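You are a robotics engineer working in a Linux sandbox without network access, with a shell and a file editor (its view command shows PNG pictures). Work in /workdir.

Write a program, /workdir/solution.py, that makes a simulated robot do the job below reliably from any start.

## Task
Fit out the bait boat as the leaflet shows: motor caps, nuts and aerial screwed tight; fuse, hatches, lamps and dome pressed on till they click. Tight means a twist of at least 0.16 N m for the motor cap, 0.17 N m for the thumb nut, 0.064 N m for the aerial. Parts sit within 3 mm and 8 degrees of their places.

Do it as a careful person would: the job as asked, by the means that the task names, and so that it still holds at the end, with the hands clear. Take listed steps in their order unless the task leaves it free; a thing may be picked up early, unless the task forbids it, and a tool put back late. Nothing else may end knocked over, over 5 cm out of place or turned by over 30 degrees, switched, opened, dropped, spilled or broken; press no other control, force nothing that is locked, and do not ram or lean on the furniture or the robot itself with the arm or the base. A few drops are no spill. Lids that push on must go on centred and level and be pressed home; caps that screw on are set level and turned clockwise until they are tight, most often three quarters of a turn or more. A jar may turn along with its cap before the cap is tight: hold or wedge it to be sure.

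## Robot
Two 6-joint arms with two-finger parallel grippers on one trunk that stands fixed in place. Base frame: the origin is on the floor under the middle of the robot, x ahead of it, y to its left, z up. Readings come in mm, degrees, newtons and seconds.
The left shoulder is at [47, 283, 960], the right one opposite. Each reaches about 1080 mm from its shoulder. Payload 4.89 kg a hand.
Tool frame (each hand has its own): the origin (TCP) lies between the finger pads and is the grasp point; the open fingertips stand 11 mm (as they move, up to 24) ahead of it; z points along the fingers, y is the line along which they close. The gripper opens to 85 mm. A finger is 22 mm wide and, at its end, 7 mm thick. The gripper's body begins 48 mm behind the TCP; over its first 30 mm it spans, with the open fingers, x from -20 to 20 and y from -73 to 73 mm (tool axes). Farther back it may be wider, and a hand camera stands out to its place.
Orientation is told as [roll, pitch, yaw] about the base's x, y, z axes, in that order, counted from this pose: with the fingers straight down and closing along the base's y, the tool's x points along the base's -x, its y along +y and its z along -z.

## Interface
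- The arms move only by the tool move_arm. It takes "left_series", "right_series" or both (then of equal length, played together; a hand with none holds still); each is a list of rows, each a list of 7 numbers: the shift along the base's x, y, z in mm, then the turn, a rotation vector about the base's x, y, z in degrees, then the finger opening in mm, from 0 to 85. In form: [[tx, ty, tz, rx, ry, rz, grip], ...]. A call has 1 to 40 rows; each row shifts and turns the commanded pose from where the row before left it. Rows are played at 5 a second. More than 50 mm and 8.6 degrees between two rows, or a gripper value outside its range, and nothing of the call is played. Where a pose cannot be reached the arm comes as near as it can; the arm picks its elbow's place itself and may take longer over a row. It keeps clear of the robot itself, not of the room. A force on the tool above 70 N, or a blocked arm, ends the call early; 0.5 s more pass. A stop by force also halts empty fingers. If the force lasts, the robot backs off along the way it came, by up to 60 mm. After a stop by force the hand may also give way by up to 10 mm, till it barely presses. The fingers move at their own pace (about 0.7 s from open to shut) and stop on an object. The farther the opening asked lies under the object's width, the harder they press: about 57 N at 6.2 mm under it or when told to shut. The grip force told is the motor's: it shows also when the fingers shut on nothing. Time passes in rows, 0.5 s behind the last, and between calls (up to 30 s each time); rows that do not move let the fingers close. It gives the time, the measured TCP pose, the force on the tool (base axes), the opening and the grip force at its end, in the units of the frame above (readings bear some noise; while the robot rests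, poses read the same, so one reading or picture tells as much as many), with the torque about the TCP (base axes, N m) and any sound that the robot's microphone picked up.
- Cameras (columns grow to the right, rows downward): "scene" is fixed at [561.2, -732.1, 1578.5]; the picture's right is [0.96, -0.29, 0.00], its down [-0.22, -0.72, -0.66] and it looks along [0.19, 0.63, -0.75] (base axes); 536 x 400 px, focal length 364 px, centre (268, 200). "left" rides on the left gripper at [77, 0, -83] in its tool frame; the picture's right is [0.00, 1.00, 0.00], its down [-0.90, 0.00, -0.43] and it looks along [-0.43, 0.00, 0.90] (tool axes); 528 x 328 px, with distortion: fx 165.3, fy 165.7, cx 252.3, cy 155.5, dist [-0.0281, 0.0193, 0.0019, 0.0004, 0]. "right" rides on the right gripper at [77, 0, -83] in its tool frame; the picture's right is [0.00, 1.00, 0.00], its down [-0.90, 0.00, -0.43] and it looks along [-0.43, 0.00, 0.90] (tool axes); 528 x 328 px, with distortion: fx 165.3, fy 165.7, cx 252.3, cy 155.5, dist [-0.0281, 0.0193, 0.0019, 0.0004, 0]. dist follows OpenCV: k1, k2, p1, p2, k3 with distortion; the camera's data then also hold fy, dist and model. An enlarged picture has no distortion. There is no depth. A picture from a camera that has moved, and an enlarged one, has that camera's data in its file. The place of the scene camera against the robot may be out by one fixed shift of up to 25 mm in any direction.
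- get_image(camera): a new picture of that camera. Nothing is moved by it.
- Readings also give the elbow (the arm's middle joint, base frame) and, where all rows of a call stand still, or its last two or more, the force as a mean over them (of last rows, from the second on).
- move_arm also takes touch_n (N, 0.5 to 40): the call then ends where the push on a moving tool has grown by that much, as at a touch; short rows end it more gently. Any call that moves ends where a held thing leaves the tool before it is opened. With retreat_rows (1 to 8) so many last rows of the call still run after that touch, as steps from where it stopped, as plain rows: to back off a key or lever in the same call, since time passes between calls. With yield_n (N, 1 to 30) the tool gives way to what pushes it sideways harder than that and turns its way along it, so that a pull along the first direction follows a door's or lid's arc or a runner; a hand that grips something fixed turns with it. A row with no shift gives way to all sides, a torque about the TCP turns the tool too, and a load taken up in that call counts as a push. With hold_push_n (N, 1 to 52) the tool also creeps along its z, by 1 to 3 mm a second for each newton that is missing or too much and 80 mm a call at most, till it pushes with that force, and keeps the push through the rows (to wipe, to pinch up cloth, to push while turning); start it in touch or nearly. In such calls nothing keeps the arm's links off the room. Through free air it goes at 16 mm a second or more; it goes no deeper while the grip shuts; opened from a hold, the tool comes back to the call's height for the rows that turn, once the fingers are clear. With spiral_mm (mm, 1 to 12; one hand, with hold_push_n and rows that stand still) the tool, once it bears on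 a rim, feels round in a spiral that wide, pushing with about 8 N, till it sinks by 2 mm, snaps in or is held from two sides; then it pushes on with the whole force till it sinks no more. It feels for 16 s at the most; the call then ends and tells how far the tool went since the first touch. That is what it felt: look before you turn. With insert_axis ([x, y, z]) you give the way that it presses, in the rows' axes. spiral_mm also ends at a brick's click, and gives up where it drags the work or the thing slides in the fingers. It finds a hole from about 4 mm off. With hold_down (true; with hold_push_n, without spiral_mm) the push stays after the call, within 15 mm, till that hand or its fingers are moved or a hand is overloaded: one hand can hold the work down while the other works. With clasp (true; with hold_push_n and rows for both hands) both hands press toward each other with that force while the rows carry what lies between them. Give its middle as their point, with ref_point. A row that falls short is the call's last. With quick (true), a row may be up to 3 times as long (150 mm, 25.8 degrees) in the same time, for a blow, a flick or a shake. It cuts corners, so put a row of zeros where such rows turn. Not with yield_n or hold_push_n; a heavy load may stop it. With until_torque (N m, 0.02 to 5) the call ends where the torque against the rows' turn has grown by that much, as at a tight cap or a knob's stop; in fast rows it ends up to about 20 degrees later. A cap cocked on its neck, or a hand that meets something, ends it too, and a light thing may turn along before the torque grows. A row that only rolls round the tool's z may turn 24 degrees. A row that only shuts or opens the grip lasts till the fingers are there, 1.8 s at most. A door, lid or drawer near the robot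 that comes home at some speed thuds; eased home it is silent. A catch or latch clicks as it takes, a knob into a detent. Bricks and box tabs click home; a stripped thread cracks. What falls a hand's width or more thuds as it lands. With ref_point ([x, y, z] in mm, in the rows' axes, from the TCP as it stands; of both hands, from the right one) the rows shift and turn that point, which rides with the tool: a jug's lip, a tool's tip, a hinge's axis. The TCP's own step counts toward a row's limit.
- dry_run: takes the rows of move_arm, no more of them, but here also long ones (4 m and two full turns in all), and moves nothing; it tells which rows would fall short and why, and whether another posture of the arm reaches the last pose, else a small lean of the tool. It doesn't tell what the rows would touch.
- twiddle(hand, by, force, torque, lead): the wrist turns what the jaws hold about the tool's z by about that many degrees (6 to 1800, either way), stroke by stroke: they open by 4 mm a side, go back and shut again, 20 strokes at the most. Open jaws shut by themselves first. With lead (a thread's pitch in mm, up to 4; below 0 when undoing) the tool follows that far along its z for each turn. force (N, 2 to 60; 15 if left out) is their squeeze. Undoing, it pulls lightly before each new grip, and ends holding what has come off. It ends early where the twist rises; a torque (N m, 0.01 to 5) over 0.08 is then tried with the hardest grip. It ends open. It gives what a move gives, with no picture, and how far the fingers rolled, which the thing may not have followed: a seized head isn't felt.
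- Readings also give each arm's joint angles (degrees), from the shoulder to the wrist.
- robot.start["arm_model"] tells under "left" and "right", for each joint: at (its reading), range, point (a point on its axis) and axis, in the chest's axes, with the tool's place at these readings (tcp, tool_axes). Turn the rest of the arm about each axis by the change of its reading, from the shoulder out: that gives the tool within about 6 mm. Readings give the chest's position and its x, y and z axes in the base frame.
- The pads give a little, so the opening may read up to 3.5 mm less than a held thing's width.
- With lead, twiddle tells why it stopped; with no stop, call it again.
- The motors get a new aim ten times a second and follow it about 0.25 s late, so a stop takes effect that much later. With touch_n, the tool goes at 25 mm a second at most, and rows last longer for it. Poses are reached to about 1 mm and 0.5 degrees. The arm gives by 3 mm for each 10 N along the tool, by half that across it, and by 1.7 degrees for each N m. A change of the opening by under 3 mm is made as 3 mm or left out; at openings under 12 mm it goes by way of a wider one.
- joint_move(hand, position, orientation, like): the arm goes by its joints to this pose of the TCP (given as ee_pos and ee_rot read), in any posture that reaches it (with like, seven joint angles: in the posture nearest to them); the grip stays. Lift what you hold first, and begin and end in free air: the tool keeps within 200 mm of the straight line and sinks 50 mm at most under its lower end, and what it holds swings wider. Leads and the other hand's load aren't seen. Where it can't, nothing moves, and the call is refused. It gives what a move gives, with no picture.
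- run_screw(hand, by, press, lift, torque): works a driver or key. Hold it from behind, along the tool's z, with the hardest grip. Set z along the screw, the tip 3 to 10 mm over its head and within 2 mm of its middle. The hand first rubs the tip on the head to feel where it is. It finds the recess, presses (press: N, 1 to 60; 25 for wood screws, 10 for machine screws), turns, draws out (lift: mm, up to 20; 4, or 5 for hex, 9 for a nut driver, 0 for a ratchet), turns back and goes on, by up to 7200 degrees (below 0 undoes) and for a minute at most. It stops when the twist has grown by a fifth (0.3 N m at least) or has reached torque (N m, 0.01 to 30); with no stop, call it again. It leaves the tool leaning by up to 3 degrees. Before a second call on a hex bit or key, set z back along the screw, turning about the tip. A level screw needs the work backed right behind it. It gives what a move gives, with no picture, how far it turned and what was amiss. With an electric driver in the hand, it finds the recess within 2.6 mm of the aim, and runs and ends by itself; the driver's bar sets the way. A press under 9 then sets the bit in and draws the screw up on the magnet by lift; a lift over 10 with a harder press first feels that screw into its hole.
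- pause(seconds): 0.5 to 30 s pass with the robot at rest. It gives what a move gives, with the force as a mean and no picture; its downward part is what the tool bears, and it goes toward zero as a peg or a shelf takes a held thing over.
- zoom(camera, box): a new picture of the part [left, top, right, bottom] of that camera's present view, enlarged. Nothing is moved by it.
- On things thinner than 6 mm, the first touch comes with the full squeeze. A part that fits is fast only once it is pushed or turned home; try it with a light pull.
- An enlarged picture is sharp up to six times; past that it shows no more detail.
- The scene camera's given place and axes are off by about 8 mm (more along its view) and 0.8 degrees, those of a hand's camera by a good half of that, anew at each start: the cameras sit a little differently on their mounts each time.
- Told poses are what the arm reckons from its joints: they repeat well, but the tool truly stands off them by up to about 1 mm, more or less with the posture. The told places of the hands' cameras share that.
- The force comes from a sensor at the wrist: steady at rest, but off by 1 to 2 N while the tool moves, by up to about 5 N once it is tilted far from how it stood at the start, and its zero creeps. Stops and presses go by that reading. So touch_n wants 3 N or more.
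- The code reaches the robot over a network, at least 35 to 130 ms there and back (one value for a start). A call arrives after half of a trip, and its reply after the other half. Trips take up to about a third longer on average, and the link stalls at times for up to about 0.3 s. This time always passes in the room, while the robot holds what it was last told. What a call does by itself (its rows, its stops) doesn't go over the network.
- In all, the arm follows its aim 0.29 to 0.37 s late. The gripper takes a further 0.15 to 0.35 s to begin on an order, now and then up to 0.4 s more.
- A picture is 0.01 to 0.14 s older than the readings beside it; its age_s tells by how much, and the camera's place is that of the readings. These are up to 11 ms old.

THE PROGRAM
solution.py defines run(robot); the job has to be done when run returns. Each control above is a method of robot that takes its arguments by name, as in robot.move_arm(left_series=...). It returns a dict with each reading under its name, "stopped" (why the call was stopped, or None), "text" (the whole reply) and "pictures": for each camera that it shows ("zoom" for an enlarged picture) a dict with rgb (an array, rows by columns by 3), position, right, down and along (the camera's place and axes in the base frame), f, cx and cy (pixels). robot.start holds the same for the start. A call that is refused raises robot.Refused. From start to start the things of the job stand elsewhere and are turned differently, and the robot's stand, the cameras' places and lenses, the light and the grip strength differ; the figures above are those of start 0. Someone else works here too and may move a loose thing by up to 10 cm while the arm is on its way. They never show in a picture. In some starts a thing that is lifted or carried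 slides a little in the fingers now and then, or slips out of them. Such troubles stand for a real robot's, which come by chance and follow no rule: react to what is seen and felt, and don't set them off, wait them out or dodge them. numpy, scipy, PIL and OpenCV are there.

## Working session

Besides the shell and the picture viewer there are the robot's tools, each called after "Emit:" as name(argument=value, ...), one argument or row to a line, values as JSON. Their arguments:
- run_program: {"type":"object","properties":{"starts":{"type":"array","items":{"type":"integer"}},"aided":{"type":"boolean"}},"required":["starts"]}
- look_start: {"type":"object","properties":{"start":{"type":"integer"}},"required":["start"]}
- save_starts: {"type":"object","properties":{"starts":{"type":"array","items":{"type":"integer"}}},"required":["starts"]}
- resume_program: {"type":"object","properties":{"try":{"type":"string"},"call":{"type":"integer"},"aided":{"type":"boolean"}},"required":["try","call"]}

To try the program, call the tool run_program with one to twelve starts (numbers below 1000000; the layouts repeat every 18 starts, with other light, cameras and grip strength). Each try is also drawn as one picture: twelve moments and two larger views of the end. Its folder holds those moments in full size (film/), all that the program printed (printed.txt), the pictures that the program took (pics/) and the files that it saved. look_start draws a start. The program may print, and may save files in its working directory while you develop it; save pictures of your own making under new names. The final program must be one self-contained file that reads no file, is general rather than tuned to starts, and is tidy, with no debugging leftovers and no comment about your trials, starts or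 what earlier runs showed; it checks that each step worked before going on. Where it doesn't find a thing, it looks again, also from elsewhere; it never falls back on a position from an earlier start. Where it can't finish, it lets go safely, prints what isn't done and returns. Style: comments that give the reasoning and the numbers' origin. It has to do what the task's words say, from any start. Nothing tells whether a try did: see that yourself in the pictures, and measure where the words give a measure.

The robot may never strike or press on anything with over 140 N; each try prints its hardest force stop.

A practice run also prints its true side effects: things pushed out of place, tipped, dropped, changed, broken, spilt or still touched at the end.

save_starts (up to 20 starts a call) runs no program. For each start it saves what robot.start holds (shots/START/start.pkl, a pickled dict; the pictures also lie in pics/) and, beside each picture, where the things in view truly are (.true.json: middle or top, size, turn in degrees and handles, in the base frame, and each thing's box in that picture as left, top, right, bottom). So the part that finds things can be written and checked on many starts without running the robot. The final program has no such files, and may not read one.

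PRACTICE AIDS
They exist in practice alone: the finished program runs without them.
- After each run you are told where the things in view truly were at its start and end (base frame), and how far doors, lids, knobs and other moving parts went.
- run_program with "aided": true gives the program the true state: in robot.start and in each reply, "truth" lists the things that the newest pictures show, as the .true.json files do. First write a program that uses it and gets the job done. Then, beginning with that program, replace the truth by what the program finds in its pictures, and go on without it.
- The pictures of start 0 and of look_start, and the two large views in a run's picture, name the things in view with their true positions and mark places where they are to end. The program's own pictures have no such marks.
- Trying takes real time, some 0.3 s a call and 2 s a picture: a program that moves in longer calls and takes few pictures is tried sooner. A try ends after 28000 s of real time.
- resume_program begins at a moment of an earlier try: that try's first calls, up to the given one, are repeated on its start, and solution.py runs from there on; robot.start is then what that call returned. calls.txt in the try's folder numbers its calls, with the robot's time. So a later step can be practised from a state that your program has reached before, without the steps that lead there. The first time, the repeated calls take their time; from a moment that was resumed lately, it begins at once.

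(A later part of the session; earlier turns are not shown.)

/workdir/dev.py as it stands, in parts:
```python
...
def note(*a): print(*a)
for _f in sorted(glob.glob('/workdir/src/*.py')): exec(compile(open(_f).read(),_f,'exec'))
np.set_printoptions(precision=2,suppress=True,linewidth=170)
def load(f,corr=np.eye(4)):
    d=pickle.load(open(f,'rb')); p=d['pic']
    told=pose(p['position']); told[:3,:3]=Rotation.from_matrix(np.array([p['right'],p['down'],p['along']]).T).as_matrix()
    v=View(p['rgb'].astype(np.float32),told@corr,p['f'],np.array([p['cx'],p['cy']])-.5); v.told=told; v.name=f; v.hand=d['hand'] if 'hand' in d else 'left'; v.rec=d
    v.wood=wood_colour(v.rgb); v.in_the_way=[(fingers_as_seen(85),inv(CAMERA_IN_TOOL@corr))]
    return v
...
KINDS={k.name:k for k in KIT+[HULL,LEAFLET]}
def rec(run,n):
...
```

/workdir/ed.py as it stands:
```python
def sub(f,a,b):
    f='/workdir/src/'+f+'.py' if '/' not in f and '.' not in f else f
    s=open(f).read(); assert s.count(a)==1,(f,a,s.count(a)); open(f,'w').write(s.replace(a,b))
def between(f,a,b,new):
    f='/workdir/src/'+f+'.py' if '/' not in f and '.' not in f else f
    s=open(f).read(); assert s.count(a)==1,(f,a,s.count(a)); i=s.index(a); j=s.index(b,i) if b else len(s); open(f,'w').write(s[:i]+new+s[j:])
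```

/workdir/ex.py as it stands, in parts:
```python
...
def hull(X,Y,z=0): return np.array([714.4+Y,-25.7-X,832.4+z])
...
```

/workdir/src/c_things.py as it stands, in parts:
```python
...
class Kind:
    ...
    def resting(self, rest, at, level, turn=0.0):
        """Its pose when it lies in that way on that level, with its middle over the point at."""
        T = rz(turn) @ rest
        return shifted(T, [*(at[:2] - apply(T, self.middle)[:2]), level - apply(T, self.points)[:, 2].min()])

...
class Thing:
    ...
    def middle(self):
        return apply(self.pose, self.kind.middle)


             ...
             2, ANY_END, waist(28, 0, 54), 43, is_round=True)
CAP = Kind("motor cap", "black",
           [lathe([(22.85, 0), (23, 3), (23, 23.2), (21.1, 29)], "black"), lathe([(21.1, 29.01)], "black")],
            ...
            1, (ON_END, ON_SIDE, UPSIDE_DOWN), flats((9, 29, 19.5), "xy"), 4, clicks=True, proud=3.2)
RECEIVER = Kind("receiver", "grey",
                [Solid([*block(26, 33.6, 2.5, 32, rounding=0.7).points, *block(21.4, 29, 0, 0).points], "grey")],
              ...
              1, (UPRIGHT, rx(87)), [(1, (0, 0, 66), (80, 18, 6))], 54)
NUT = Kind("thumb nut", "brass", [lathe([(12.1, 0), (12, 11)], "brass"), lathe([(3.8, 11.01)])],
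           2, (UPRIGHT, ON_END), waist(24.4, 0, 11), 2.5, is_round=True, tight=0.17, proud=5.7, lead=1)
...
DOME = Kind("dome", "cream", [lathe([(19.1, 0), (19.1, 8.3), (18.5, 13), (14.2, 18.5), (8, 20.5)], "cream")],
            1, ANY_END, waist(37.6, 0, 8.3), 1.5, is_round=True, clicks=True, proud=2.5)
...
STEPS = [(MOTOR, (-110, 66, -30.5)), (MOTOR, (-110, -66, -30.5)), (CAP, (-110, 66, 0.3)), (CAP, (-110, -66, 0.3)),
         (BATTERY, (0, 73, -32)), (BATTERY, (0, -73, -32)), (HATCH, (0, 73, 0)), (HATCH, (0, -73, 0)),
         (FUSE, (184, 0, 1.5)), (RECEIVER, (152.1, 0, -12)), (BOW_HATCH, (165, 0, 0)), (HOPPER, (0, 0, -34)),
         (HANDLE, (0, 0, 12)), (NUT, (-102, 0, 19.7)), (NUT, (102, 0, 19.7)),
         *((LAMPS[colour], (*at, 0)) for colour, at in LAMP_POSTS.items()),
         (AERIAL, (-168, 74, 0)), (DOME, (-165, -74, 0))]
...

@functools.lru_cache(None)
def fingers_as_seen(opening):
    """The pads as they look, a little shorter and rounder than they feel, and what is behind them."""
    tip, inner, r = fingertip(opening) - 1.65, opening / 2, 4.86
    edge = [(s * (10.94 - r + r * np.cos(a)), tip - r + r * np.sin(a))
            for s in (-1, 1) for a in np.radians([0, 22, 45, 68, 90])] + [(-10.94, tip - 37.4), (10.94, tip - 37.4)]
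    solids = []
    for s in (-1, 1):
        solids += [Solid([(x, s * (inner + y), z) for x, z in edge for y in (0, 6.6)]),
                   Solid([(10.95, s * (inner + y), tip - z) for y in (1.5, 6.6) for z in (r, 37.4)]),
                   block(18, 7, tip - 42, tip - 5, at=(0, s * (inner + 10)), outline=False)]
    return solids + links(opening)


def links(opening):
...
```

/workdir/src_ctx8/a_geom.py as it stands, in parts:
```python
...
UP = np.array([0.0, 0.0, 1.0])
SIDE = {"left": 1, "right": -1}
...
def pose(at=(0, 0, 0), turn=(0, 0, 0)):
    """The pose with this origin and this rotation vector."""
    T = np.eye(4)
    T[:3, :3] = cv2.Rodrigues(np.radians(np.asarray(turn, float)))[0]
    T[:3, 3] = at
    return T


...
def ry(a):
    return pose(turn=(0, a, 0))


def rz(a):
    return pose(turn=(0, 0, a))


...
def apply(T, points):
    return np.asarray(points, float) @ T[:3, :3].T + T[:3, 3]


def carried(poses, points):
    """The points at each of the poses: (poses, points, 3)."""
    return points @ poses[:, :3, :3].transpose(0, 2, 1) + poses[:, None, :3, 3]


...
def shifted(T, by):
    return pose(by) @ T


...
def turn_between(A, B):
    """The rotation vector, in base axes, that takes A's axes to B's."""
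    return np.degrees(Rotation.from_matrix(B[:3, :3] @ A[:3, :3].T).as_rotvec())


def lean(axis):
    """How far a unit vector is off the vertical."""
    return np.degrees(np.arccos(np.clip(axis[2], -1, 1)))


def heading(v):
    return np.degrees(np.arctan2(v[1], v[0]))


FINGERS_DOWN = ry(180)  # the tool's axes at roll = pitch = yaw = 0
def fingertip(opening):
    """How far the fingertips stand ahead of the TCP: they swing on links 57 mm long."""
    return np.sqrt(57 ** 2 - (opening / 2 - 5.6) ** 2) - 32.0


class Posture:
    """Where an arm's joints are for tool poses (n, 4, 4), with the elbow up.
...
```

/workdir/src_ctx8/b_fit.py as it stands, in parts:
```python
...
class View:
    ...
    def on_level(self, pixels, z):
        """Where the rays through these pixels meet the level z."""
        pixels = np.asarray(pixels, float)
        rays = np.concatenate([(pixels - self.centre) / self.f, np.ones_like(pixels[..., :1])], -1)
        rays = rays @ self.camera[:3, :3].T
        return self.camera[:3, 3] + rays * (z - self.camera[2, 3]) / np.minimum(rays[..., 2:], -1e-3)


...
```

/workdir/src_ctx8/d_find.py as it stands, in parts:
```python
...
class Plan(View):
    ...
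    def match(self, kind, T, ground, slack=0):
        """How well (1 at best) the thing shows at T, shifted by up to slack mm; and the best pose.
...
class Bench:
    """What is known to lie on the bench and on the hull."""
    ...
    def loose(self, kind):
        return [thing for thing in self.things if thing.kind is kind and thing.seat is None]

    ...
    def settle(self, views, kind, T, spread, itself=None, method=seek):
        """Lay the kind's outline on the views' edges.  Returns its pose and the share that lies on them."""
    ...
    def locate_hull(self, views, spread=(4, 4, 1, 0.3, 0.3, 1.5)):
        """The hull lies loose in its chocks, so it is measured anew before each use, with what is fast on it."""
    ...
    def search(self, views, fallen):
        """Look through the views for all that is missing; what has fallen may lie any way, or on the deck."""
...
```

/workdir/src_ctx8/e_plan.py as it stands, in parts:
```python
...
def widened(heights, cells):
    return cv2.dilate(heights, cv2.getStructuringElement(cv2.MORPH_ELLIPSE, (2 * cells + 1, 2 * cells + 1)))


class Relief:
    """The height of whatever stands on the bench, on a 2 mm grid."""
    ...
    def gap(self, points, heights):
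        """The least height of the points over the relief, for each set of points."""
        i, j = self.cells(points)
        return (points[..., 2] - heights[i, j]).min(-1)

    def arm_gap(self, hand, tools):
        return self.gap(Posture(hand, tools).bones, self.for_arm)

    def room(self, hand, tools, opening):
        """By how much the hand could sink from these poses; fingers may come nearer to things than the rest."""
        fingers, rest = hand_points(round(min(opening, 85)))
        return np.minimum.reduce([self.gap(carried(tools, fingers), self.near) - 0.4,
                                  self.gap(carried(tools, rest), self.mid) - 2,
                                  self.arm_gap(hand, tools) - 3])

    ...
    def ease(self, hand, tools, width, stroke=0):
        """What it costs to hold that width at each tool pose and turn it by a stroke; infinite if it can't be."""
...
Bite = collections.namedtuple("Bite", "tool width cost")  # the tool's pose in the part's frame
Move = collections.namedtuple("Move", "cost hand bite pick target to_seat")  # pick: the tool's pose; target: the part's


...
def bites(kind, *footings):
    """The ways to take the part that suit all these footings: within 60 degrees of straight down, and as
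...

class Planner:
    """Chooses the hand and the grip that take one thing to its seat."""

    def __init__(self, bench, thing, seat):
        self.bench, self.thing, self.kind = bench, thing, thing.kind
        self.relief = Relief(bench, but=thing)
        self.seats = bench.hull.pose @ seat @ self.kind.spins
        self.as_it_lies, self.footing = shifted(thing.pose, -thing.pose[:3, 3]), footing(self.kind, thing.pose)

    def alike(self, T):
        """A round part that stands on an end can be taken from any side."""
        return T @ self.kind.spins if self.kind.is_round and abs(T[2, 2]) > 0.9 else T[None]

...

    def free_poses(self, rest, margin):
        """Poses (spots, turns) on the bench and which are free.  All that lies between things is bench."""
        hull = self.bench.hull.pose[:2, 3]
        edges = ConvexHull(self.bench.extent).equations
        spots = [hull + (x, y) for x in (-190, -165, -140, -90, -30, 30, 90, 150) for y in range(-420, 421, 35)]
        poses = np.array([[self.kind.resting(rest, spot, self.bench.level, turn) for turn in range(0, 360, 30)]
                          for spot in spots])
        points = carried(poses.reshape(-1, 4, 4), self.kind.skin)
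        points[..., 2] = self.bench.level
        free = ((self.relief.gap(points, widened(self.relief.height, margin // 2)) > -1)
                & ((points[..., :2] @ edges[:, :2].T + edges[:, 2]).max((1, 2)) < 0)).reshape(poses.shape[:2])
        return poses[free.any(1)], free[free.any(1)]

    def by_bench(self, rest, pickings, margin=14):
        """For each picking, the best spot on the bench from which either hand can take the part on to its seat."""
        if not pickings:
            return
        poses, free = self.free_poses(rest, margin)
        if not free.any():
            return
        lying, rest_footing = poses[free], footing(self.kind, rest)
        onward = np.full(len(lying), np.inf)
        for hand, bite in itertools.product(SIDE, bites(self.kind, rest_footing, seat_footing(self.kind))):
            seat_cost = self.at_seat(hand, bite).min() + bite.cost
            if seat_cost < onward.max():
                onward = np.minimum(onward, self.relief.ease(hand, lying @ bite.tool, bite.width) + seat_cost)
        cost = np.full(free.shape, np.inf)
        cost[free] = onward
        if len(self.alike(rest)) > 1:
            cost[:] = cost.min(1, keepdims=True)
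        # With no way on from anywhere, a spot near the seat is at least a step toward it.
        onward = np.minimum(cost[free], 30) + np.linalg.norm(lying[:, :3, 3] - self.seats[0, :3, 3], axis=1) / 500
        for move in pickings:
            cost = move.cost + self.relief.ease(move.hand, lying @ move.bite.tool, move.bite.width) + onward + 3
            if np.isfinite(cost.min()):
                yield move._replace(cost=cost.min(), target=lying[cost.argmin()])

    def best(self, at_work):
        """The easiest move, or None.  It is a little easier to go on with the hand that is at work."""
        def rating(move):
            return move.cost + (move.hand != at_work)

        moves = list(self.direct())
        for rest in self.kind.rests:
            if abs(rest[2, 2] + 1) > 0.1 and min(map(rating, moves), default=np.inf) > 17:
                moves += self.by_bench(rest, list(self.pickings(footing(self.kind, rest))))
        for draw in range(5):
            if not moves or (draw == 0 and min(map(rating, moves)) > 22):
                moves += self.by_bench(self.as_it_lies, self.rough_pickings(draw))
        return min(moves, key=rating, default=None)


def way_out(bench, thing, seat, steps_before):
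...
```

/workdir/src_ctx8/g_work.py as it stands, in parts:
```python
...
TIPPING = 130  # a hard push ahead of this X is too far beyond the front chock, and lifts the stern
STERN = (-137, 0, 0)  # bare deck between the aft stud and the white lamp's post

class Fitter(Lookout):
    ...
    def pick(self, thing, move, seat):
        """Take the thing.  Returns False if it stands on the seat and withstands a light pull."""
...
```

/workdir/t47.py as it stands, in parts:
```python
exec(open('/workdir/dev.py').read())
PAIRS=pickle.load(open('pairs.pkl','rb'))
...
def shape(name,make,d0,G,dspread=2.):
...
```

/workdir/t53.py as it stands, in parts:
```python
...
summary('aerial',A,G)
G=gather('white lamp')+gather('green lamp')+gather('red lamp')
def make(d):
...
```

```bash
cd /workdir && cat > t55.py <<'EOF'
import sys,glob
src=sys.argv[1]
s=open('/workdir/dev.py').read().replace("/workdir/src/","/workdir/"+src+"/")
exec(s)
import re
def note(*a): pass
NAMES=['fuse','receiver','thumb nut','motor cap','aerial','white lamp','green lamp','red lamp']
out=collections.defaultdict(list); seat=collections.defaultdict(list)
for run in sorted(os.listdir('runs')):
    if not re.match('01[6-7]',run): continue
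    n=None
    for l in open(f'runs/{run}/log.txt'):
        m=re.search(r'\[v(\d+)\]',l)
        if m: n=int(m[1]); continue
        m=re.search(r'review (.*?) \[.*True',l)
        if m and m[1] in NAMES:
            v=rec(run,n); B=v.bench; kind=KINDS[m[1]]
            c=v.on_level(v.size/2,B.level)
            t=min(B.loose(kind),key=lambda t:np.linalg.norm(t.middle-c))
            spread=(4,4,0,0,0,0 if kind.is_round and abs(t.pose[2,2])>.9 else 5)
            T,sh=B.settle([v],kind,t.pose,spread,t)
            out[m[1]].append([sh,*(T-t.pose)[:2,3]])
        m=re.search(r'on seat (.*?) \[',l)
        if m and m[1] in NAMES:
            v=rec(run,n); B=v.bench; kind=KINDS[m[1]]
            c=v.on_level(v.size/2,B.level+100)
            t=min([t for t in B.things if t.kind is kind and t.seat is not None],key=lambda t:np.linalg.norm(t.middle-c))
            B.locate_hull([v]); home=shifted(B.hull.pose@t.seat,kind.proud*UP)
            T,sh=B.settle([v],kind,home,(1.5,1.5,2,2,2,0 if kind.is_round else 1.5),t)
            seat[m[1]].append([sh,*(apply(T,kind.middle)-apply(home,kind.middle)),np.linalg.norm(turn_between(home,T))])
for k,v in out.items(): print('bench',k,len(v),np.sort(np.array(v)[:,0])[:4],np.median(np.array(v)[:,0]).round(2),np.median(np.abs(np.array(v)[:,1:]),0))
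for k,v in seat.items(): v=np.array(v); print('seat',k,len(v),np.sort(v[:,0])[:4],np.median(v[:,0]).round(2),'off',np.hypot(v[:,1],v[:,2]).round(1).tolist(),'z',v[:,3].round(1).tolist(),'turn',v[:,4].max().round(1))
EOF
(python3 t55.py src_ctx8 > o1.txt &  python3 t55.py src > o2.txt; wait); cat o1.txt; echo; cat o2.txt
```

```text
bench motor cap 17 [0.11 0.7  0.71 0.71] 0.76 [0.48 0.28]
bench fuse 12 [0.91 0.91 0.93 0.94] 0.97 [0.59 0.65]
bench receiver 10 [0.76 0.87 0.97 0.98] 1.0 [0.59 0.68]
bench thumb nut 20 [0.   0.77 0.81 0.81] 0.92 [0.21 0.44]
bench white lamp 11 [0.32 0.37 0.83 0.93] 0.93 [0.43 0.87]
bench green lamp 13 [0.33 0.84 0.85 0.86] 0.89 [0.6  0.74]
bench red lamp 15 [0.85 0.88 0.89 0.89] 0.9 [0.74 0.96]
bench aerial 9 [0.77 0.85 0.87 0.88] 0.89 [0.74 1.43]
seat motor cap 16 [0.86 0.88 0.9  0.9 ] 0.93 off [0.5, 0.2, 0.6, 0.3, 0.4, 0.5, 0.7, 0.6, 0.6, 0.3, 0.5, 0.2, 0.6, 0.5, 0.6, 0.2] z [0.7, 0.4, 0.9, 0.7, 0.6, 0.8, 1.0, 0.9, 0.7, 0.6, 0.6, 0.6, 0.7, 0.7, 0.9, 0.4] turn 1.6
seat fuse 8 [0.96 0.96 0.97 0.97] 0.97 off [0.4, 0.6, 0.3, 0.4, 0.5, 0.2, 0.5, 0.4] z [0.5, 0.9, -0.8, 0.6, -0.9, 0.1, 0.3, 0.0] turn 1.2
seat receiver 8 [1. 1. 1. 1.] 1.0 off [0.4, 0.9, 0.7, 0.8, 1.2, 1.1, 0.8, 0.8] z [0.4, 0.7, 0.1, 0.2, 0.4, -0.0, 0.7, 0.3] turn 0.5
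seat thumb nut 16 [0.81 0.82 0.84 0.87] 0.92 off [0.4, 0.0, 0.2, 0.1, 0.4, 0.0, 0.2, 0.2, 0.3, 0.2, 0.3, 0.1, 0.2, 0.1, 0.3, 0.1] z [-0.3, -0.0, -0.1, 0.3, -0.3, 0.1, -0.1, 0.0, -0.2, 0.2, -0.2, -0.1, -0.4, 0.2, -0.1, 0.3] turn 0.5
seat white lamp 5 [0.92 0.95 0.98 0.98] 0.98 off [0.5, 0.0, 0.3, 0.2, 0.3] z [-0.2, -0.5, -0.4, -0.9, -0.5] turn 1.2
seat aerial 10 [0.29 0.45 0.85 0.86] 0.88 off [0.3, 0.2, 0.2, 0.2, 3.3, 2.0, 0.1, 0.2, 0.2, 0.3] z [-0.8, -0.5, -0.4, -0.6, -2.6, 0.2, -0.4, -0.5, -0.6, -0.5] turn 3.0
seat red lamp 6 [0.85 0.88 0.89 0.93] 0.91 off [0.9, 0.4, 0.4, 0.4, 0.6, 0.6] z [-0.1, -0.7, -0.4, -0.2, -0.2, -0.3] turn 2.0
seat green lamp 3 [0.89 0.96 0.98] 0.96 off [0.6, 0.7, 0.2] z [-0.2, 0.1, -0.6] turn 1.0

bench motor cap 17 [0.12 0.81 0.82 0.82] 0.86 [0.57 0.27]
bench fuse 12 [0.89 0.89 0.93 0.96] 0.97 [0.69 0.74]
bench receiver 10 [0.78 0.91 0.97 0.97] 1.0 [0.52 0.44]
bench thumb nut 20 [0.   0.89 0.92 0.92] 0.95 [0.37 0.38]
bench white lamp 11 [0.39 0.43 0.96 0.96] 0.98 [0.53 0.64]
bench green lamp 13 [0.35 0.97 0.98 0.99] 0.99 [0.8 0.8]
bench red lamp 15 [0.91 0.93 0.97 0.97] 1.0 [0.88 1.  ]
bench aerial 9 [0.77 0.88 0.88 0.88] 0.88 [0.55 1.4 ]
seat motor cap 16 [0.85 0.89 0.9  0.9 ] 0.93 off [0.2, 0.2, 0.1, 0.1, 0.2, 0.1, 0.0, 0.1, 0.2, 0.0, 0.3, 0.2, 0.0, 0.0, 0.1, 0.1] z [-0.1, 0.1, 0.1, 0.4, 0.1, 0.3, 0.1, 0.2, -0.1, 0.2, -0.3, 0.1, 0.1, 0.1, -0.0, 0.2] turn 0.4
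seat fuse 8 [0.81 0.84 0.93 0.95] 0.95 off [0.7, 0.5, 0.7, 0.1, 0.8, 0.3, 0.4, 0.5] z [0.4, 1.0, 0.3, -0.2, 0.5, 0.9, 0.9, 0.7] turn 1.0
seat receiver 8 [0.98 0.98 0.99 1.  ] 1.0 off [0.7, 0.9, 1.0, 1.0, 1.4, 1.3, 0.9, 1.0] z [0.9, 0.5, 0.6, 0.6, 0.5, 0.4, 0.6, 0.6] turn 0.5
seat thumb nut 16 [0.82 0.84 0.84 0.85] 0.9 off [0.3, 0.2, 0.2, 0.3, 0.2, 0.1, 0.2, 0.2, 0.3, 0.3, 0.3, 0.1, 0.1, 0.2, 0.3, 0.3] z [0.3, 0.4, 0.5, 0.6, 0.4, 0.5, 0.3, 0.6, 0.3, 0.5, 0.3, 0.4, 0.2, 0.6, 0.3, 0.3] turn 0.4
seat white lamp 5 [0.93 0.96 0.97 0.98] 0.97 off [0.6, 0.1, 0.1, 0.2, 0.2] z [0.4, -0.1, 0.5, -0.6, 0.5] turn 0.9
seat aerial 10 [0.27 0.45 0.83 0.86] 0.87 off [0.6, 0.2, 0.3, 0.3, 3.1, 2.2, 0.2, 0.3, 0.2, 0.3] z [-0.1, -0.6, -0.2, -0.4, -2.1, 0.1, -0.5, -0.3, -0.6, -0.3] turn 3.7
seat red lamp 6 [0.82 0.88 0.89 0.9 ] 0.89 off [1.0, 0.5, 0.5, 0.2, 0.7, 0.4] z [0.1, -0.3, -0.1, -0.8, 0.1, -0.1] turn 1.4
seat green lamp 3 [0.91 0.96 0.97] 0.96 off [0.6, 0.6, 0.3] z [0.0, 0.1, -0.4] turn 0.9
```

```bash
cd /workdir && cat > t56.py <<'EOF'
import glob,re,collections
import numpy as np
stat=collections.defaultdict(list)
for f in sorted(glob.glob('runs/01[4-9]_start*/log.txt')+glob.glob('runs/02*_start*/log.txt')):
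    name=None
    for l in open(f):
        m=re.search(r'(MOVE|WAY OUT) (.*?) (left|right)',l)
        if m: name=m[2]
        m=re.search(r'touched \[(.*?)\]',l)
        if m and not (name=='bow hatch' and 'start8' in f): stat[name].append([float(x) for x in m[1].split()])
for k,v in stat.items():
    v=np.array(v); print(k,np.sort(v[:,2]).round(1).tolist(),'xy max',np.sort(np.hypot(v[:,0],v[:,1]))[-3:].round(1))
EOF
python3 t56.py; cat t41.py; cat t34.py; cat mock.py | head -150
```

```text
motor [-0.1, 0.2, 0.3, 0.3, 0.5, 0.5, 0.5, 0.6, 0.6, 0.7, 0.7, 0.7, 0.8, 0.8, 0.9, 1.0, 1.0, 1.0, 1.1, 1.1, 1.1, 1.1, 1.2, 1.4] xy max [0.7 0.7 0.8]
motor cap [3.9, 4.1, 4.3, 4.3, 4.3, 4.3, 4.4, 4.4, 4.4, 4.5, 4.6, 4.7, 4.7, 4.7, 4.7, 4.9, 5.0, 5.3, 5.3, 5.4, 5.4, 5.4, 5.7, 6.9] xy max [0.6 0.7 1.3]
battery [0.1, 0.4, 0.4, 0.5, 0.5, 0.6, 0.6, 0.6, 0.6, 0.7, 0.7, 0.7, 0.8, 0.8, 0.8, 0.8, 0.8, 0.9, 1.0, 1.0, 1.0, 1.1] xy max [0.9 1.  1.2]
battery hatch [0.9, 1.0, 1.4, 1.4, 1.4, 1.4, 1.4, 1.5, 1.6, 1.6, 1.6, 1.6, 1.6, 1.7, 1.7, 1.8, 1.8, 1.8, 1.9, 2.0, 2.1, 2.1, 5.7] xy max [0.6 0.7 1.1]
fuse [0.0, 0.4, 1.0, 1.6, 3.2, 3.4, 3.6, 3.7, 3.7, 3.9, 10.6, 10.8, 10.9, 11.2] xy max [0.8 0.9 1.2]
receiver [-1.3, -1.1, -1.0, -1.0, -1.0, -0.8, -0.7, -0.5, -0.1, 8.3, 9.2, 9.4, 9.6, 9.9, 10.5] xy max [0.9 1.  1.4]
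bow hatch [1.5, 1.5, 1.6, 1.6, 1.7, 1.7, 1.8, 1.9, 1.9, 2.2] xy max [0.5 0.6 0.7]
hopper [-0.3, -0.2, -0.0, 0.1, 0.3, 0.5, 0.6, 0.8] xy max [0.7 0.7 1. ]
handle [-1.2, -0.9, -0.8, -0.6, -0.6, -0.5, -0.4, -0.4, 17.4] xy max [0.6 1.  1.7]
thumb nut [4.9, 4.9, 5.0, 5.1, 5.2, 5.5, 5.5, 5.6, 5.7, 5.7, 5.8, 5.8, 5.9, 5.9, 6.4, 6.4] xy max [0.8 0.8 1.1]
white lamp [0.6, 0.8, 0.8, 1.7, 1.9, 2.1, 2.7, 6.3] xy max [0.7 0.9 1.6]
green lamp [-0.5, -0.3, -0.3, -0.1, -0.0, 0.5, 1.2, 2.5] xy max [0.4 0.5 1. ]
red lamp [-0.1, 0.1, 0.6, 1.0, 1.2, 1.5, 1.6, 2.6] xy max [0.6 0.9 0.9]
aerial [-2.8, 0.8, 1.0, 1.1, 1.1, 1.2, 1.3, 2.0, 6.5, 6.7, 6.8, 8.7] xy max [1.7 1.9 8.2]
dome [0.7, 1.0, 1.0, 1.1, 1.2, 2.1] xy max [0.5 0.5 0.6]
from dev import *
from scipy.optimize import differential_evolution
L=pickle.load(open('layouts.pkl','rb'))
B=Bench(L[0][0][1]); B.things+=[Thing(KINDS[n],T.copy()) for n,T in L[0][1:]]; B.search([],False)
d=B.loose(DOME)[0]; print(d.middle,B.hull.pose[:3,3],B.level)
R=Relief(B,d)
def pts(op,conn=True):
    f,r=hand_points(op)
    if not conn: r=r[~((r[:,0]<-40.5))]
    return f,r
def tools(X,w,tipz):
    out=[]
    for by,toward,turn,off in X.T:
        T=shifted(rz(toward)@ry(by)@rz(turn-toward)@FINGERS_DOWN,[*d.middle[:2],B.level+tipz])@pose((off,0,-fingertip(w)))
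        c=apply(T,[(x,s*(w/2+7),fingertip(w)) for x in(-11,11) for s in(-1,1)])
        short=max(B.level+1-c[:,2].min(),0)/-T[2,2]
        out.append((T@pose((0,0,-short)),short))
    return np.array([o[0] for o in out]),np.array([o[1] for o in out])
for conn in (True,False):
 for name,w,tipz,maxshort in (('grip',39,4,5),('shallow',39,8,5),('top',0,21,30)):
  for hand in SIDE:
    f,r=pts(w+4*(w>0),conn)
    def parts(X):
        T,short=tools(X,w,tipz); P=Posture(hand,T)
        return np.array([P.spare-3, R.gap(carried(T,f),R.height)+5, R.gap(carried(T,r),R.height), R.arm_gap(hand,T), 3*(maxshort-short)+3])
    res=differential_evolution(lambda X:-parts(X.reshape(4,-1)).min(0),[(0,65),(90,270),(0,360),(-8,8)],vectorized=True,updating='deferred',popsize=40,maxiter=40,seed=1,polish=False)
    print(conn,name,hand,res.x.round(1),parts(res.x[:,None])[:,0].round(1),flush=True)
"""planner soak: t34.py VARIANTS [layouts]"""
import os; os.environ['OMP_NUM_THREADS']='1'; os.environ['OPENBLAS_NUM_THREADS']='1'
exec(open('/workdir/dev.py').read())
import time,multiprocessing as mp
cv2.setNumThreads(1)
L=pickle.load(open('layouts.pkl','rb'))
tl=lambda T:int(round(lean(-T[:3,2])))
def one(a):
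    st,seed=a; rng=np.random.default_rng(seed*100+st)
    B=Bench(L[st][0][1]@pose((*rng.normal(0,2,2),0),(0,0,rng.normal(0,.8)))); B.things+=[Thing(KINDS[n],T.copy()) for n,T in L[st][1:]]
    B.search([],False); out=[]; work='left'; bad=False
    for kind,at in STEPS:
        if not B.loose(kind): continue
        txt=kind.name+':'
        if kind is BATTERY:
            rest=STEPS[STEPS.index((kind,at)):]
            for k,(k2,a2) in enumerate(rest):
                for t in B.loose(k2):
                    m=way_out(B,t,pose(a2),rest[:k])
                    if m: out.append(f'[OUT {k2.name} {m.hand[0]}{tl(m.pick)} {m.cost:.0f} {m.target[:2,3].round()}]'); t.pose=m.target
        if seed and kind is not AERIAL and rng.random()<.5:
            t=B.loose(kind)[0]; R=Relief(B,t)
            for _ in range(100):
                a=rng.uniform(0,6.28); d=rng.uniform(40,100)*np.array([np.cos(a),np.sin(a),0]); T=nudged(t.pose,t.middle,np.r_[d,0,0,rng.uniform(-20,20)])
                P=apply(T,kind.skin); P[:,2]=B.level
                if R.gap(P,R.wide)>-1 and P[:,0].min()>440 and P[:,0].max()<1020 and np.abs(P[:,1]).max()<640: t.pose=T; txt+='*'; break
        for k in range(4):
            ms=[(Planner(B,t,pose(at)).best(work),t) for t in B.loose(kind)]; ms=[m for m in ms if m[0]]
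            if not ms:
                t=B.loose(kind)[0]; txt+=f'NONE{t.middle[:2].round()}'; bad=True; break
            m,t=min(ms,key=lambda m:m[0].cost); work=m.hand
            txt+='~'*int(m.bite.cost>=5)+f'{m.hand[0]}{tl(m.pick)}/{tl(m.target@m.bite.tool)}({m.cost:.0f})'; t.pose=m.target
            if m.to_seat: break
            txt+='>'
        else: bad=True; txt+='LOOP'
        t.seat=pose(at); t.pose=B.hull.pose@t.seat
        if kind.tight:
            g=screw_grip(B,t,work); work=g[1]
            if not np.isfinite(g[0]) or g[4]<75: txt+=f' SCREW{g[4]}/{g[0]:.0f}'; bad=True
        if kind.clicks and not np.isfinite(min(pressing_pose(B,h,apply(t.pose,kind.top)+kind.proud*UP)[0] for h in SIDE)): txt+=' NOPRESS'; bad=True
        if 'N' in txt or 'O' in txt or 'S' in txt or (not seed and ('>' in txt or m.cost>(13 if 'lamp' in txt or 'fuse' in txt else 4))): out.append(txt)
    return f'{st}/{seed} '+' '.join(out) if out else None
if __name__=='__main__':
    jobs=[(st,s) for s in range(*eval(sys.argv[1])) for st in ([int(a) for a in sys.argv[2:]] or sorted(L))]
    for r in mp.Pool(os.cpu_count()).imap(one,jobs):
        if r: print(r,flush=True)
"""Crude offline stand-in for the robot: only to shake out code errors.  python3 mock.py START [slip=N] [move=N]"""
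import sys,os,pickle,runpy,time
import numpy as np
os.makedirs('/workdir/mockrun',exist_ok=True); os.chdir('/workdir/mockrun')
for f in os.listdir('.'): os.remove(f)
exec(open('/workdir/solution.py').read())
opts=dict(a.split('=') for a in sys.argv[2:])
K={k.name:k for k in KIT+[HULL,LEAFLET]}
found=pickle.load(open('/workdir/layouts.pkl','rb'))[int(sys.argv[1])]
WOOD=np.array([np.log(110.),.2,-.25])
def rgb_of(name,k):
    m=np.array(COLOURS[name or 'grey'][0][0])+WOOD; m[0]+=(-.18,.15,0)[k%3]*(name!='wood')
    g=m[0]-(m[1]+m[2])/3; return tuple(np.clip(np.exp([g+m[1],g,g+m[2]])-10,0,255))
class Mock:
    class Refused(Exception): pass
    def __init__(s):
        s.things=[Thing(K[n],T.copy()) for n,T in found]; s.hull=s.things[0].pose; s.level=s.hull[2,3]-92
        s.T={h:pose((550,200*d,1060))@FINGERS_DOWN for h,d in SIDE.items()}; s.w={h:85. for h in SIDE}; s.load={h:None for h in SIDE}; s.t=0; s.n=0; s.picks=0; s.looks=0
        s.start=s.reply()
    def reply(s,stopped=None,text=''):
        r=dict(time=s.t,stopped=stopped,text=text,pictures={})
        for h in SIDE:
            r.update({h+'_ee_pos':s.T[h][:3,3].round(1).tolist(),h+'_ee_rot':Rotation.from_matrix((s.T[h]@inv(FINGERS_DOWN))[:3,:3]).as_euler('xyz',degrees=True).tolist(),h+'_grip_width':s.w[h],h+'_force':[0,0,0],h+'_torque':[0,0,0],h+'_grasp_force':0})
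        return r
    def home(s,t):
        for k,at in STEPS:
            p=apply(s.hull,at)
            if k is t.kind and np.linalg.norm(p[:2]-t.pose[:2,3])<4 and t.pose[2,2]>.98: return p[2]
    def sunk(s,t,proud=1):
        z=s.home(t)
        return z+t.kind.proud*proud-t.pose[2,3] if z is not None else s.level-apply(t.pose,t.kind.points)[:,2].min()
    def between(s,h):
        for t in s.things[2:]:
            p=apply(inv(s.T[h])@t.pose,t.kind.skin); q=p[(abs(p[:,0])<11)&(p[:,2]<fingertip(s.w[h]/2))&(p[:,2]>-15)&(abs(p[:,1])<s.w[h]/2+1)]
            if len(q): return t,np.ptp(q[:,1])
    def move_arm(s,left_series=None,right_series=None,**o):
        h='left' if left_series else 'right'; rows=left_series or right_series; assert 0<len(rows)<=40; stopped=None; text=''; s.t+=.5
        import json; json.dumps([rows,o])
        for r in rows:
            assert np.linalg.norm(r[:3])<=50 and np.linalg.norm(r[3:6])<=(24 if np.linalg.norm(r[:3])<1e-6 else 8.6) and 0<=r[6]<=85,r
            T=pose(turn=r[3:6])@s.T[h]; T[:3,3]=s.T[h][:3,3]+r[:3]; s.T[h]=T; s.t+=.2
            if not Posture(h,T[None]).spare[0]>0: print('OUT OF REACH',T[:3,3])
            if s.load[h] and r[6]>s.w[h]:
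                t=s.load[h][0]; t.pose=shifted(t.pose,(min(s.sunk(t),0) if s.sunk(t,0)<0 else s.sunk(t,0))*UP); s.load[h]=None
            if not s.load[h]:
                b=s.between(h) if r[6]<s.w[h] else None
                if b and b[1]>r[6]: s.load[h]=(b[0],inv(T)@b[0].pose); s.w[h]=b[1]; s.picks+=1
                else: s.w[h]=r[6]
            if not s.load[h] and s.w[h]==0:
                tip=apply(T,(0,0,25)); under=[t for t in s.things[2:] if np.linalg.norm(t.middle[:2]-tip[:2])<8]
                top=max([apply(t.pose,t.kind.points)[:,2].max() for t in under]+[s.hull[2,3]])
                if 'touch_n' in o and tip[2]<top: s.T[h]=shifted(T,(top-tip[2])*UP); stopped='touch'; break
                if o.get('hold_push_n',0)>30 and under: t=under[-1]; t.pose=shifted(t.pose,s.sunk(t,0)*UP); text='heard: snap'
            if s.load[h]:
                t,held=s.load[h]; t.pose=T@held
                if 'touch_n' in o and s.sunk(t)>0: s.T[h]=shifted(T,s.sunk(t)*UP); t.pose=s.T[h]@held; stopped='touch'; break
                if 'until_torque' in o:
                    t.pose=shifted(t.pose,-t.kind.lead*np.linalg.norm(r[3:6])/360*UP); s.load[h]=(t,inv(T)@t.pose)
                    if s.sunk(t,0)>0: stopped='torque'; break
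                if o.get('hold_push_n',0)>20 and s.home(t): s.T[h]=shifted(T,s.sunk(t,0)*UP); t.pose=s.T[h]@held; text='heard: snap'
                if str(s.picks) in opts.get('slip','').split(',') and t.pose[2,3]>s.level+35:
                    s.load[h]=None; s.w[h]=0; t.pose=t.kind.resting(t.kind.rests[1],t.middle+(6,4,0),s.level,40); stopped='the held thing left the tool'; break
        return s.reply(stopped,text)
    def pause(s,seconds): return s.reply()
    def twiddle(s,hand,by,**o):
        b=s.between(hand); s.t+=8
        if not b: return s.reply('the grip shut on nothing')
        t=b[0]; d=s.sunk(t,0); t.pose=shifted(t.pose,max(d,-2)*UP); s.w[hand]=b[1]+8
        return s.reply('the twist at the wrist rose to the torque asked for' if d>-2 else None)
    def zoom(s,camera,box):
        s.looks+=1
        if str(s.looks) in opts.get('move','').split(','):
            t=min([t for t in s.things[2:] if s.home(t) is None and t.middle[2]<s.level+50],key=lambda t:np.linalg.norm(t.middle-s.T[camera][:3,3])); t.pose=shifted(t.pose,(25,-20,0)); print('moved',t.kind.name)
        x0,y0,x1,y1=box; assert 0<=x0<x1<=528 and 0<=y0<y1<=328,box
        k=min(528/(x1-x0),328/(y1-y0)); C=s.T[camera]@CAMERA_IN_TOOL; c=(CENTRE-[x0,y0])*k
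        img=np.zeros((656,1056,3),np.float32); img[:]=rgb_of('wood',0); v=View(img,C@pose((1,-2,3),(.3,.2,-.3)),165*k*2,(c-.5)*2+.5)
        items=[(apply(t.pose,so.points)[:,2].max(),so,t.pose,rgb_of(so.colour or {'leaflet':'white'}.get(t.kind.name),n)) for t in s.things for n,so in enumerate(t.kind.solids)]
        items+=[(2000,so,s.T[camera],(20+10*n,)*3) for n,so in enumerate(fingers_as_seen(round(s.w[camera],1))[::-1])]
        for _,so,T,col in sorted(items,key=first): paint(v,[so],T,img,[tuple(map(float,col))])
        img=cv2.GaussianBlur(cv2.resize(img,(528,328),interpolation=cv2.INTER_AREA),(0,0),.7)
        return dict(time=s.t,text='',pictures=dict(zoom=dict(rgb=img.astype(np.uint8),position=C[:3,3],right=C[:3,0],down=C[:3,1],along=C[:3,2],f=165*k,cx=c[0],cy=c[1])))
t0=time.time(); m=Mock(); run(m); print('sim',round(m.t),'real',round(time.time()-t0),'pictures',m.looks)
```

```bash
cd /workdir && cat > e6.py <<'EOF'
from ed import *
sub('e_plan','''Move = collections.namedtuple("Move", "cost hand bite pick target to_seat")  # pick: the tool's pose; target: the part's
''','''# pick is the tool's pose and target the part's; with no bite, the part is slid there.
Move = collections.namedtuple("Move", "cost hand bite pick target to_seat")
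''')
sub('e_plan','''class Planner:
''','''@functools.lru_cache(None)
def fingertip_poses():
    """Poses of the shut fingers, leaning any way, with the lowest part of their rounded tips on the origin."""
    leans = [(0, 0), *itertools.product(range(12, 45, 4), range(0, 360, 15))]
    tools = np.array([rz(toward) @ ry(by) @ rz(turn - toward) @ FINGERS_DOWN
                      for by, toward in leans for turn in range(0, 360, 15)])
    corners = carried(tools, np.array([(x, y, fingertip(0)) for x in (-9, 9) for y in (-6.5, 6.5)]))
    nearness = np.exp(-corners[..., 2:])
    tools[:, :3, 3] = -(nearness * corners).sum(1) / nearness.sum(1)
    return tools


class Planner:
''')
between('e_plan','''    def free_poses(self, rest, margin):''','''        if not free.any():''','''    def free(self, poses, margin):
        """Which of the poses on the bench leave that margin round the thing.  All between things is bench."""
        edges = ConvexHull(self.bench.extent).equations
        points = carried(poses.reshape(-1, 4, 4), self.kind.skin)
        points[..., 2] = self.bench.level
        return ((self.relief.gap(points, widened(self.relief.height, margin // 2)) > -1)
                & ((points[..., :2] @ edges[:, :2].T + edges[:, 2]).max((1, 2)) < 0)).reshape(poses.shape[:-2])

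    def by_bench(self, rest, pickings, margin=14):
        """For each picking, the best spot on the bench from which either hand can take the part on to its seat."""
        if not pickings:
            return
        spots = self.bench.hull.pose[:2, 3] + [(x, y) for x in (-190, -165, -140, -90, -30, 30, 90, 150)
                                               for y in range(-420, 421, 35)]
        poses = np.array([[self.kind.resting(rest, spot, self.bench.level, turn) for turn in range(0, 360, 30)]
                          for spot in spots])
        free = self.free(poses, margin)
''')
sub('e_plan','''    def best(self, at_work):''','''    def slides(self):
        """Straight ways on which the shut fingertips can draw the thing by its top to where the pads can take it."""
        kind, relief = self.kind, Relief(self.bench, but=self.thing, snug=True)
        points = apply(self.thing.pose, kind.points)
        height = points[:, 2].max() - self.bench.level
        if height > 1.2 * np.ptp(points[:, :2], axis=0).min():  # it would topple
            return
        shifts = np.array([[rz(a) @ pose((far, 0, 0)) @ rz(-a) for far in range(0, 301, 15)] for a in range(0, 360, 10)])
        lying = shifts @ self.thing.pose
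        free = self.free(lying, 6).cumprod(1) > 0
        ends = np.array([self.alike(T) for T in lying[free]]).reshape(-1, 4, 4)
        onward = np.full(free.shape, np.inf)
        for hand, bite in itertools.product(SIDE, bites(kind, self.footing)) if free.any() else ():
            cost = self.relief.ease(hand, ends @ bite.tool, bite.width).reshape(free.sum(), -1).min(1) + bite.cost
            onward[free] = np.minimum(onward[free], cost)
        tools = shifted(fingertip_poses(), (*self.thing.middle[:2], self.bench.level + height))
        for hand in SIDE:
            at_start = relief.ease(hand, tools, 0)
            for tool in tools[np.argsort(at_start)[:min(np.isfinite(at_start).sum(), 12)]]:
                cost = np.full(free.shape, np.inf)
                cost[free] = relief.ease(hand, shifts[free] @ tool, 0)
                cost = np.maximum.accumulate(cost, 1) + onward + np.arange(cost.shape[1]) / 3
                if np.isfinite(cost[:, 1:].min()):
                    way = np.unravel_index(cost[:, 1:].argmin(), cost[:, 1:].shape)
                    yield Move(cost[:, 1:][way] + 20, hand, None, tool, lying[:, 1:][way], False)

    def best(self, at_work):''')
sub('e_plan','''        return min(moves, key=rating, default=None)

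''','''        return min(moves or self.slides(), key=rating, default=None)

''')
EOF
python3 e6.py && cat > t57.py <<'EOF'
from dev import *
import time
L=pickle.load(open('layouts.pkl','rb'))
print([(n,T[:2,3].round().tolist()) for n,T in L[0]])
for nfit in (0,2,4,8,19):
    B=Bench(L[0][0][1]); B.things+=[Thing(KINDS[n],T.copy()) for n,T in L[0][1:]]; B.search([],False)
    for kind,at in STEPS[:nfit]:
        t=B.loose(kind)[0]; t.seat=pose(at); t.pose=B.hull.pose@t.seat
    d=B.loose(DOME)[0]; t0=time.time()
    P=Planner(B,d,pose(STEPS[-1][1]))
    ms=sorted(P.slides(),key=first)
    print(nfit,len(ms),round(time.time()-t0,1))
    for m in ms[:6]:
        Q=Posture(m.hand,m.pick[None])
        print('  ',round(m.cost,1),m.hand,'lean',round(lean(-m.pick[:3,2])),'toward',round(heading(-m.pick[:3,2])),'to',(m.target-d.pose)[:2,3],'spare',Q.spare,'room',P.relief.room(m.hand,m.pick[None],0),P.relief.arm_gap(m.hand,m.pick[None]))
EOF
python3 t57.py
```

```text
[('hull', [815.0, 24.0]), ('leaflet', [1057.0, -86.0]), ('handle', [643.0, 102.0]), ('battery hatch', [976.0, 375.0]), ('battery hatch', [872.0, -345.0]), ('hopper', [638.0, -118.0]), ('battery', [797.0, 479.0]), ('battery', [773.0, 342.0]), ('block', [678.0, -362.0]), ('aerial', [676.0, -386.0]), ('bow hatch', [896.0, -486.0]), ('motor cap', [697.0, 461.0]), ('motor cap', [625.0, 376.0]), ('dome', [983.0, 0.0]), ('motor', [647.0, 286.0]), ('motor', [873.0, 338.0]), ('receiver', [795.0, -441.0]), ('fuse', [592.0, -241.0]), ('white lamp', [635.0, -319.0]), ('green lamp', [609.0, -455.0]), ('red lamp', [995.0, -181.0]), ('thumb nut', [695.0, -17.0]), ('thumb nut', [667.0, -208.0])]
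0 12 1.9
   31.6 right lean 28 toward -150 to [ 35.91 -98.67] spare [16.7] room [0.31] [35.75]
   31.7 right lean 28 toward -150 to [ 35.91 -98.67] spare [17.02] room [1.34] [35.69]
   31.9 right lean 32 toward -135 to [ 35.91 -98.67] spare [22.73] room [2.73] [37.]
   31.9 right lean 28 toward -135 to [ 35.91 -98.67] spare [10.35] room [4.29] [40.77]
   32.1 right lean 28 toward -135 to [ 35.91 -98.67] spare [10.61] room [4.21] [34.59]
   32.1 left lean 28 toward 135 to [  0. 225.] spare [10.73] room [4.29] [34.28]
2 12 1.3
   31.6 right lean 28 toward -150 to [ 35.91 -98.67] spare [16.7] room [0.31] [35.75]
   31.7 right lean 28 toward -150 to [ 35.91 -98.67] spare [17.02] room [1.34] [35.69]
   31.9 right lean 32 toward -135 to [ 35.91 -98.67] spare [22.73] room [2.73] [37.]
   31.9 right lean 28 toward -135 to [ 35.91 -98.67] spare [10.35] room [4.29] [40.77]
   32.1 right lean 28 toward -135 to [ 35.91 -98.67] spare [10.61] room [4.21] [34.59]
   32.1 left lean 28 toward 135 to [  0. 225.] spare [10.73] room [4.29] [34.28]
4 12 1.3
   31.6 right lean 28 toward -150 to [ 35.91 -98.67] spare [16.7] room [0.31] [35.75]
   31.7 right lean 28 toward -150 to [ 35.91 -98.67] spare [17.02] room [1.34] [35.69]
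   31.9 right lean 32 toward -135 to [ 35.91 -98.67] spare [22.73] room [2.73] [37.]
   31.9 right lean 28 toward -135 to [ 35.91 -98.67] spare [10.35] room [4.29] [40.77]
   32.1 right lean 28 toward -135 to [ 35.91 -98.67] spare [10.61] room [4.21] [34.59]
   32.2 left lean 28 toward 150 to [30.78 84.57] spare [17.11] room [0.31] [35.23]
8 0 1.1
19 0 1.6
```

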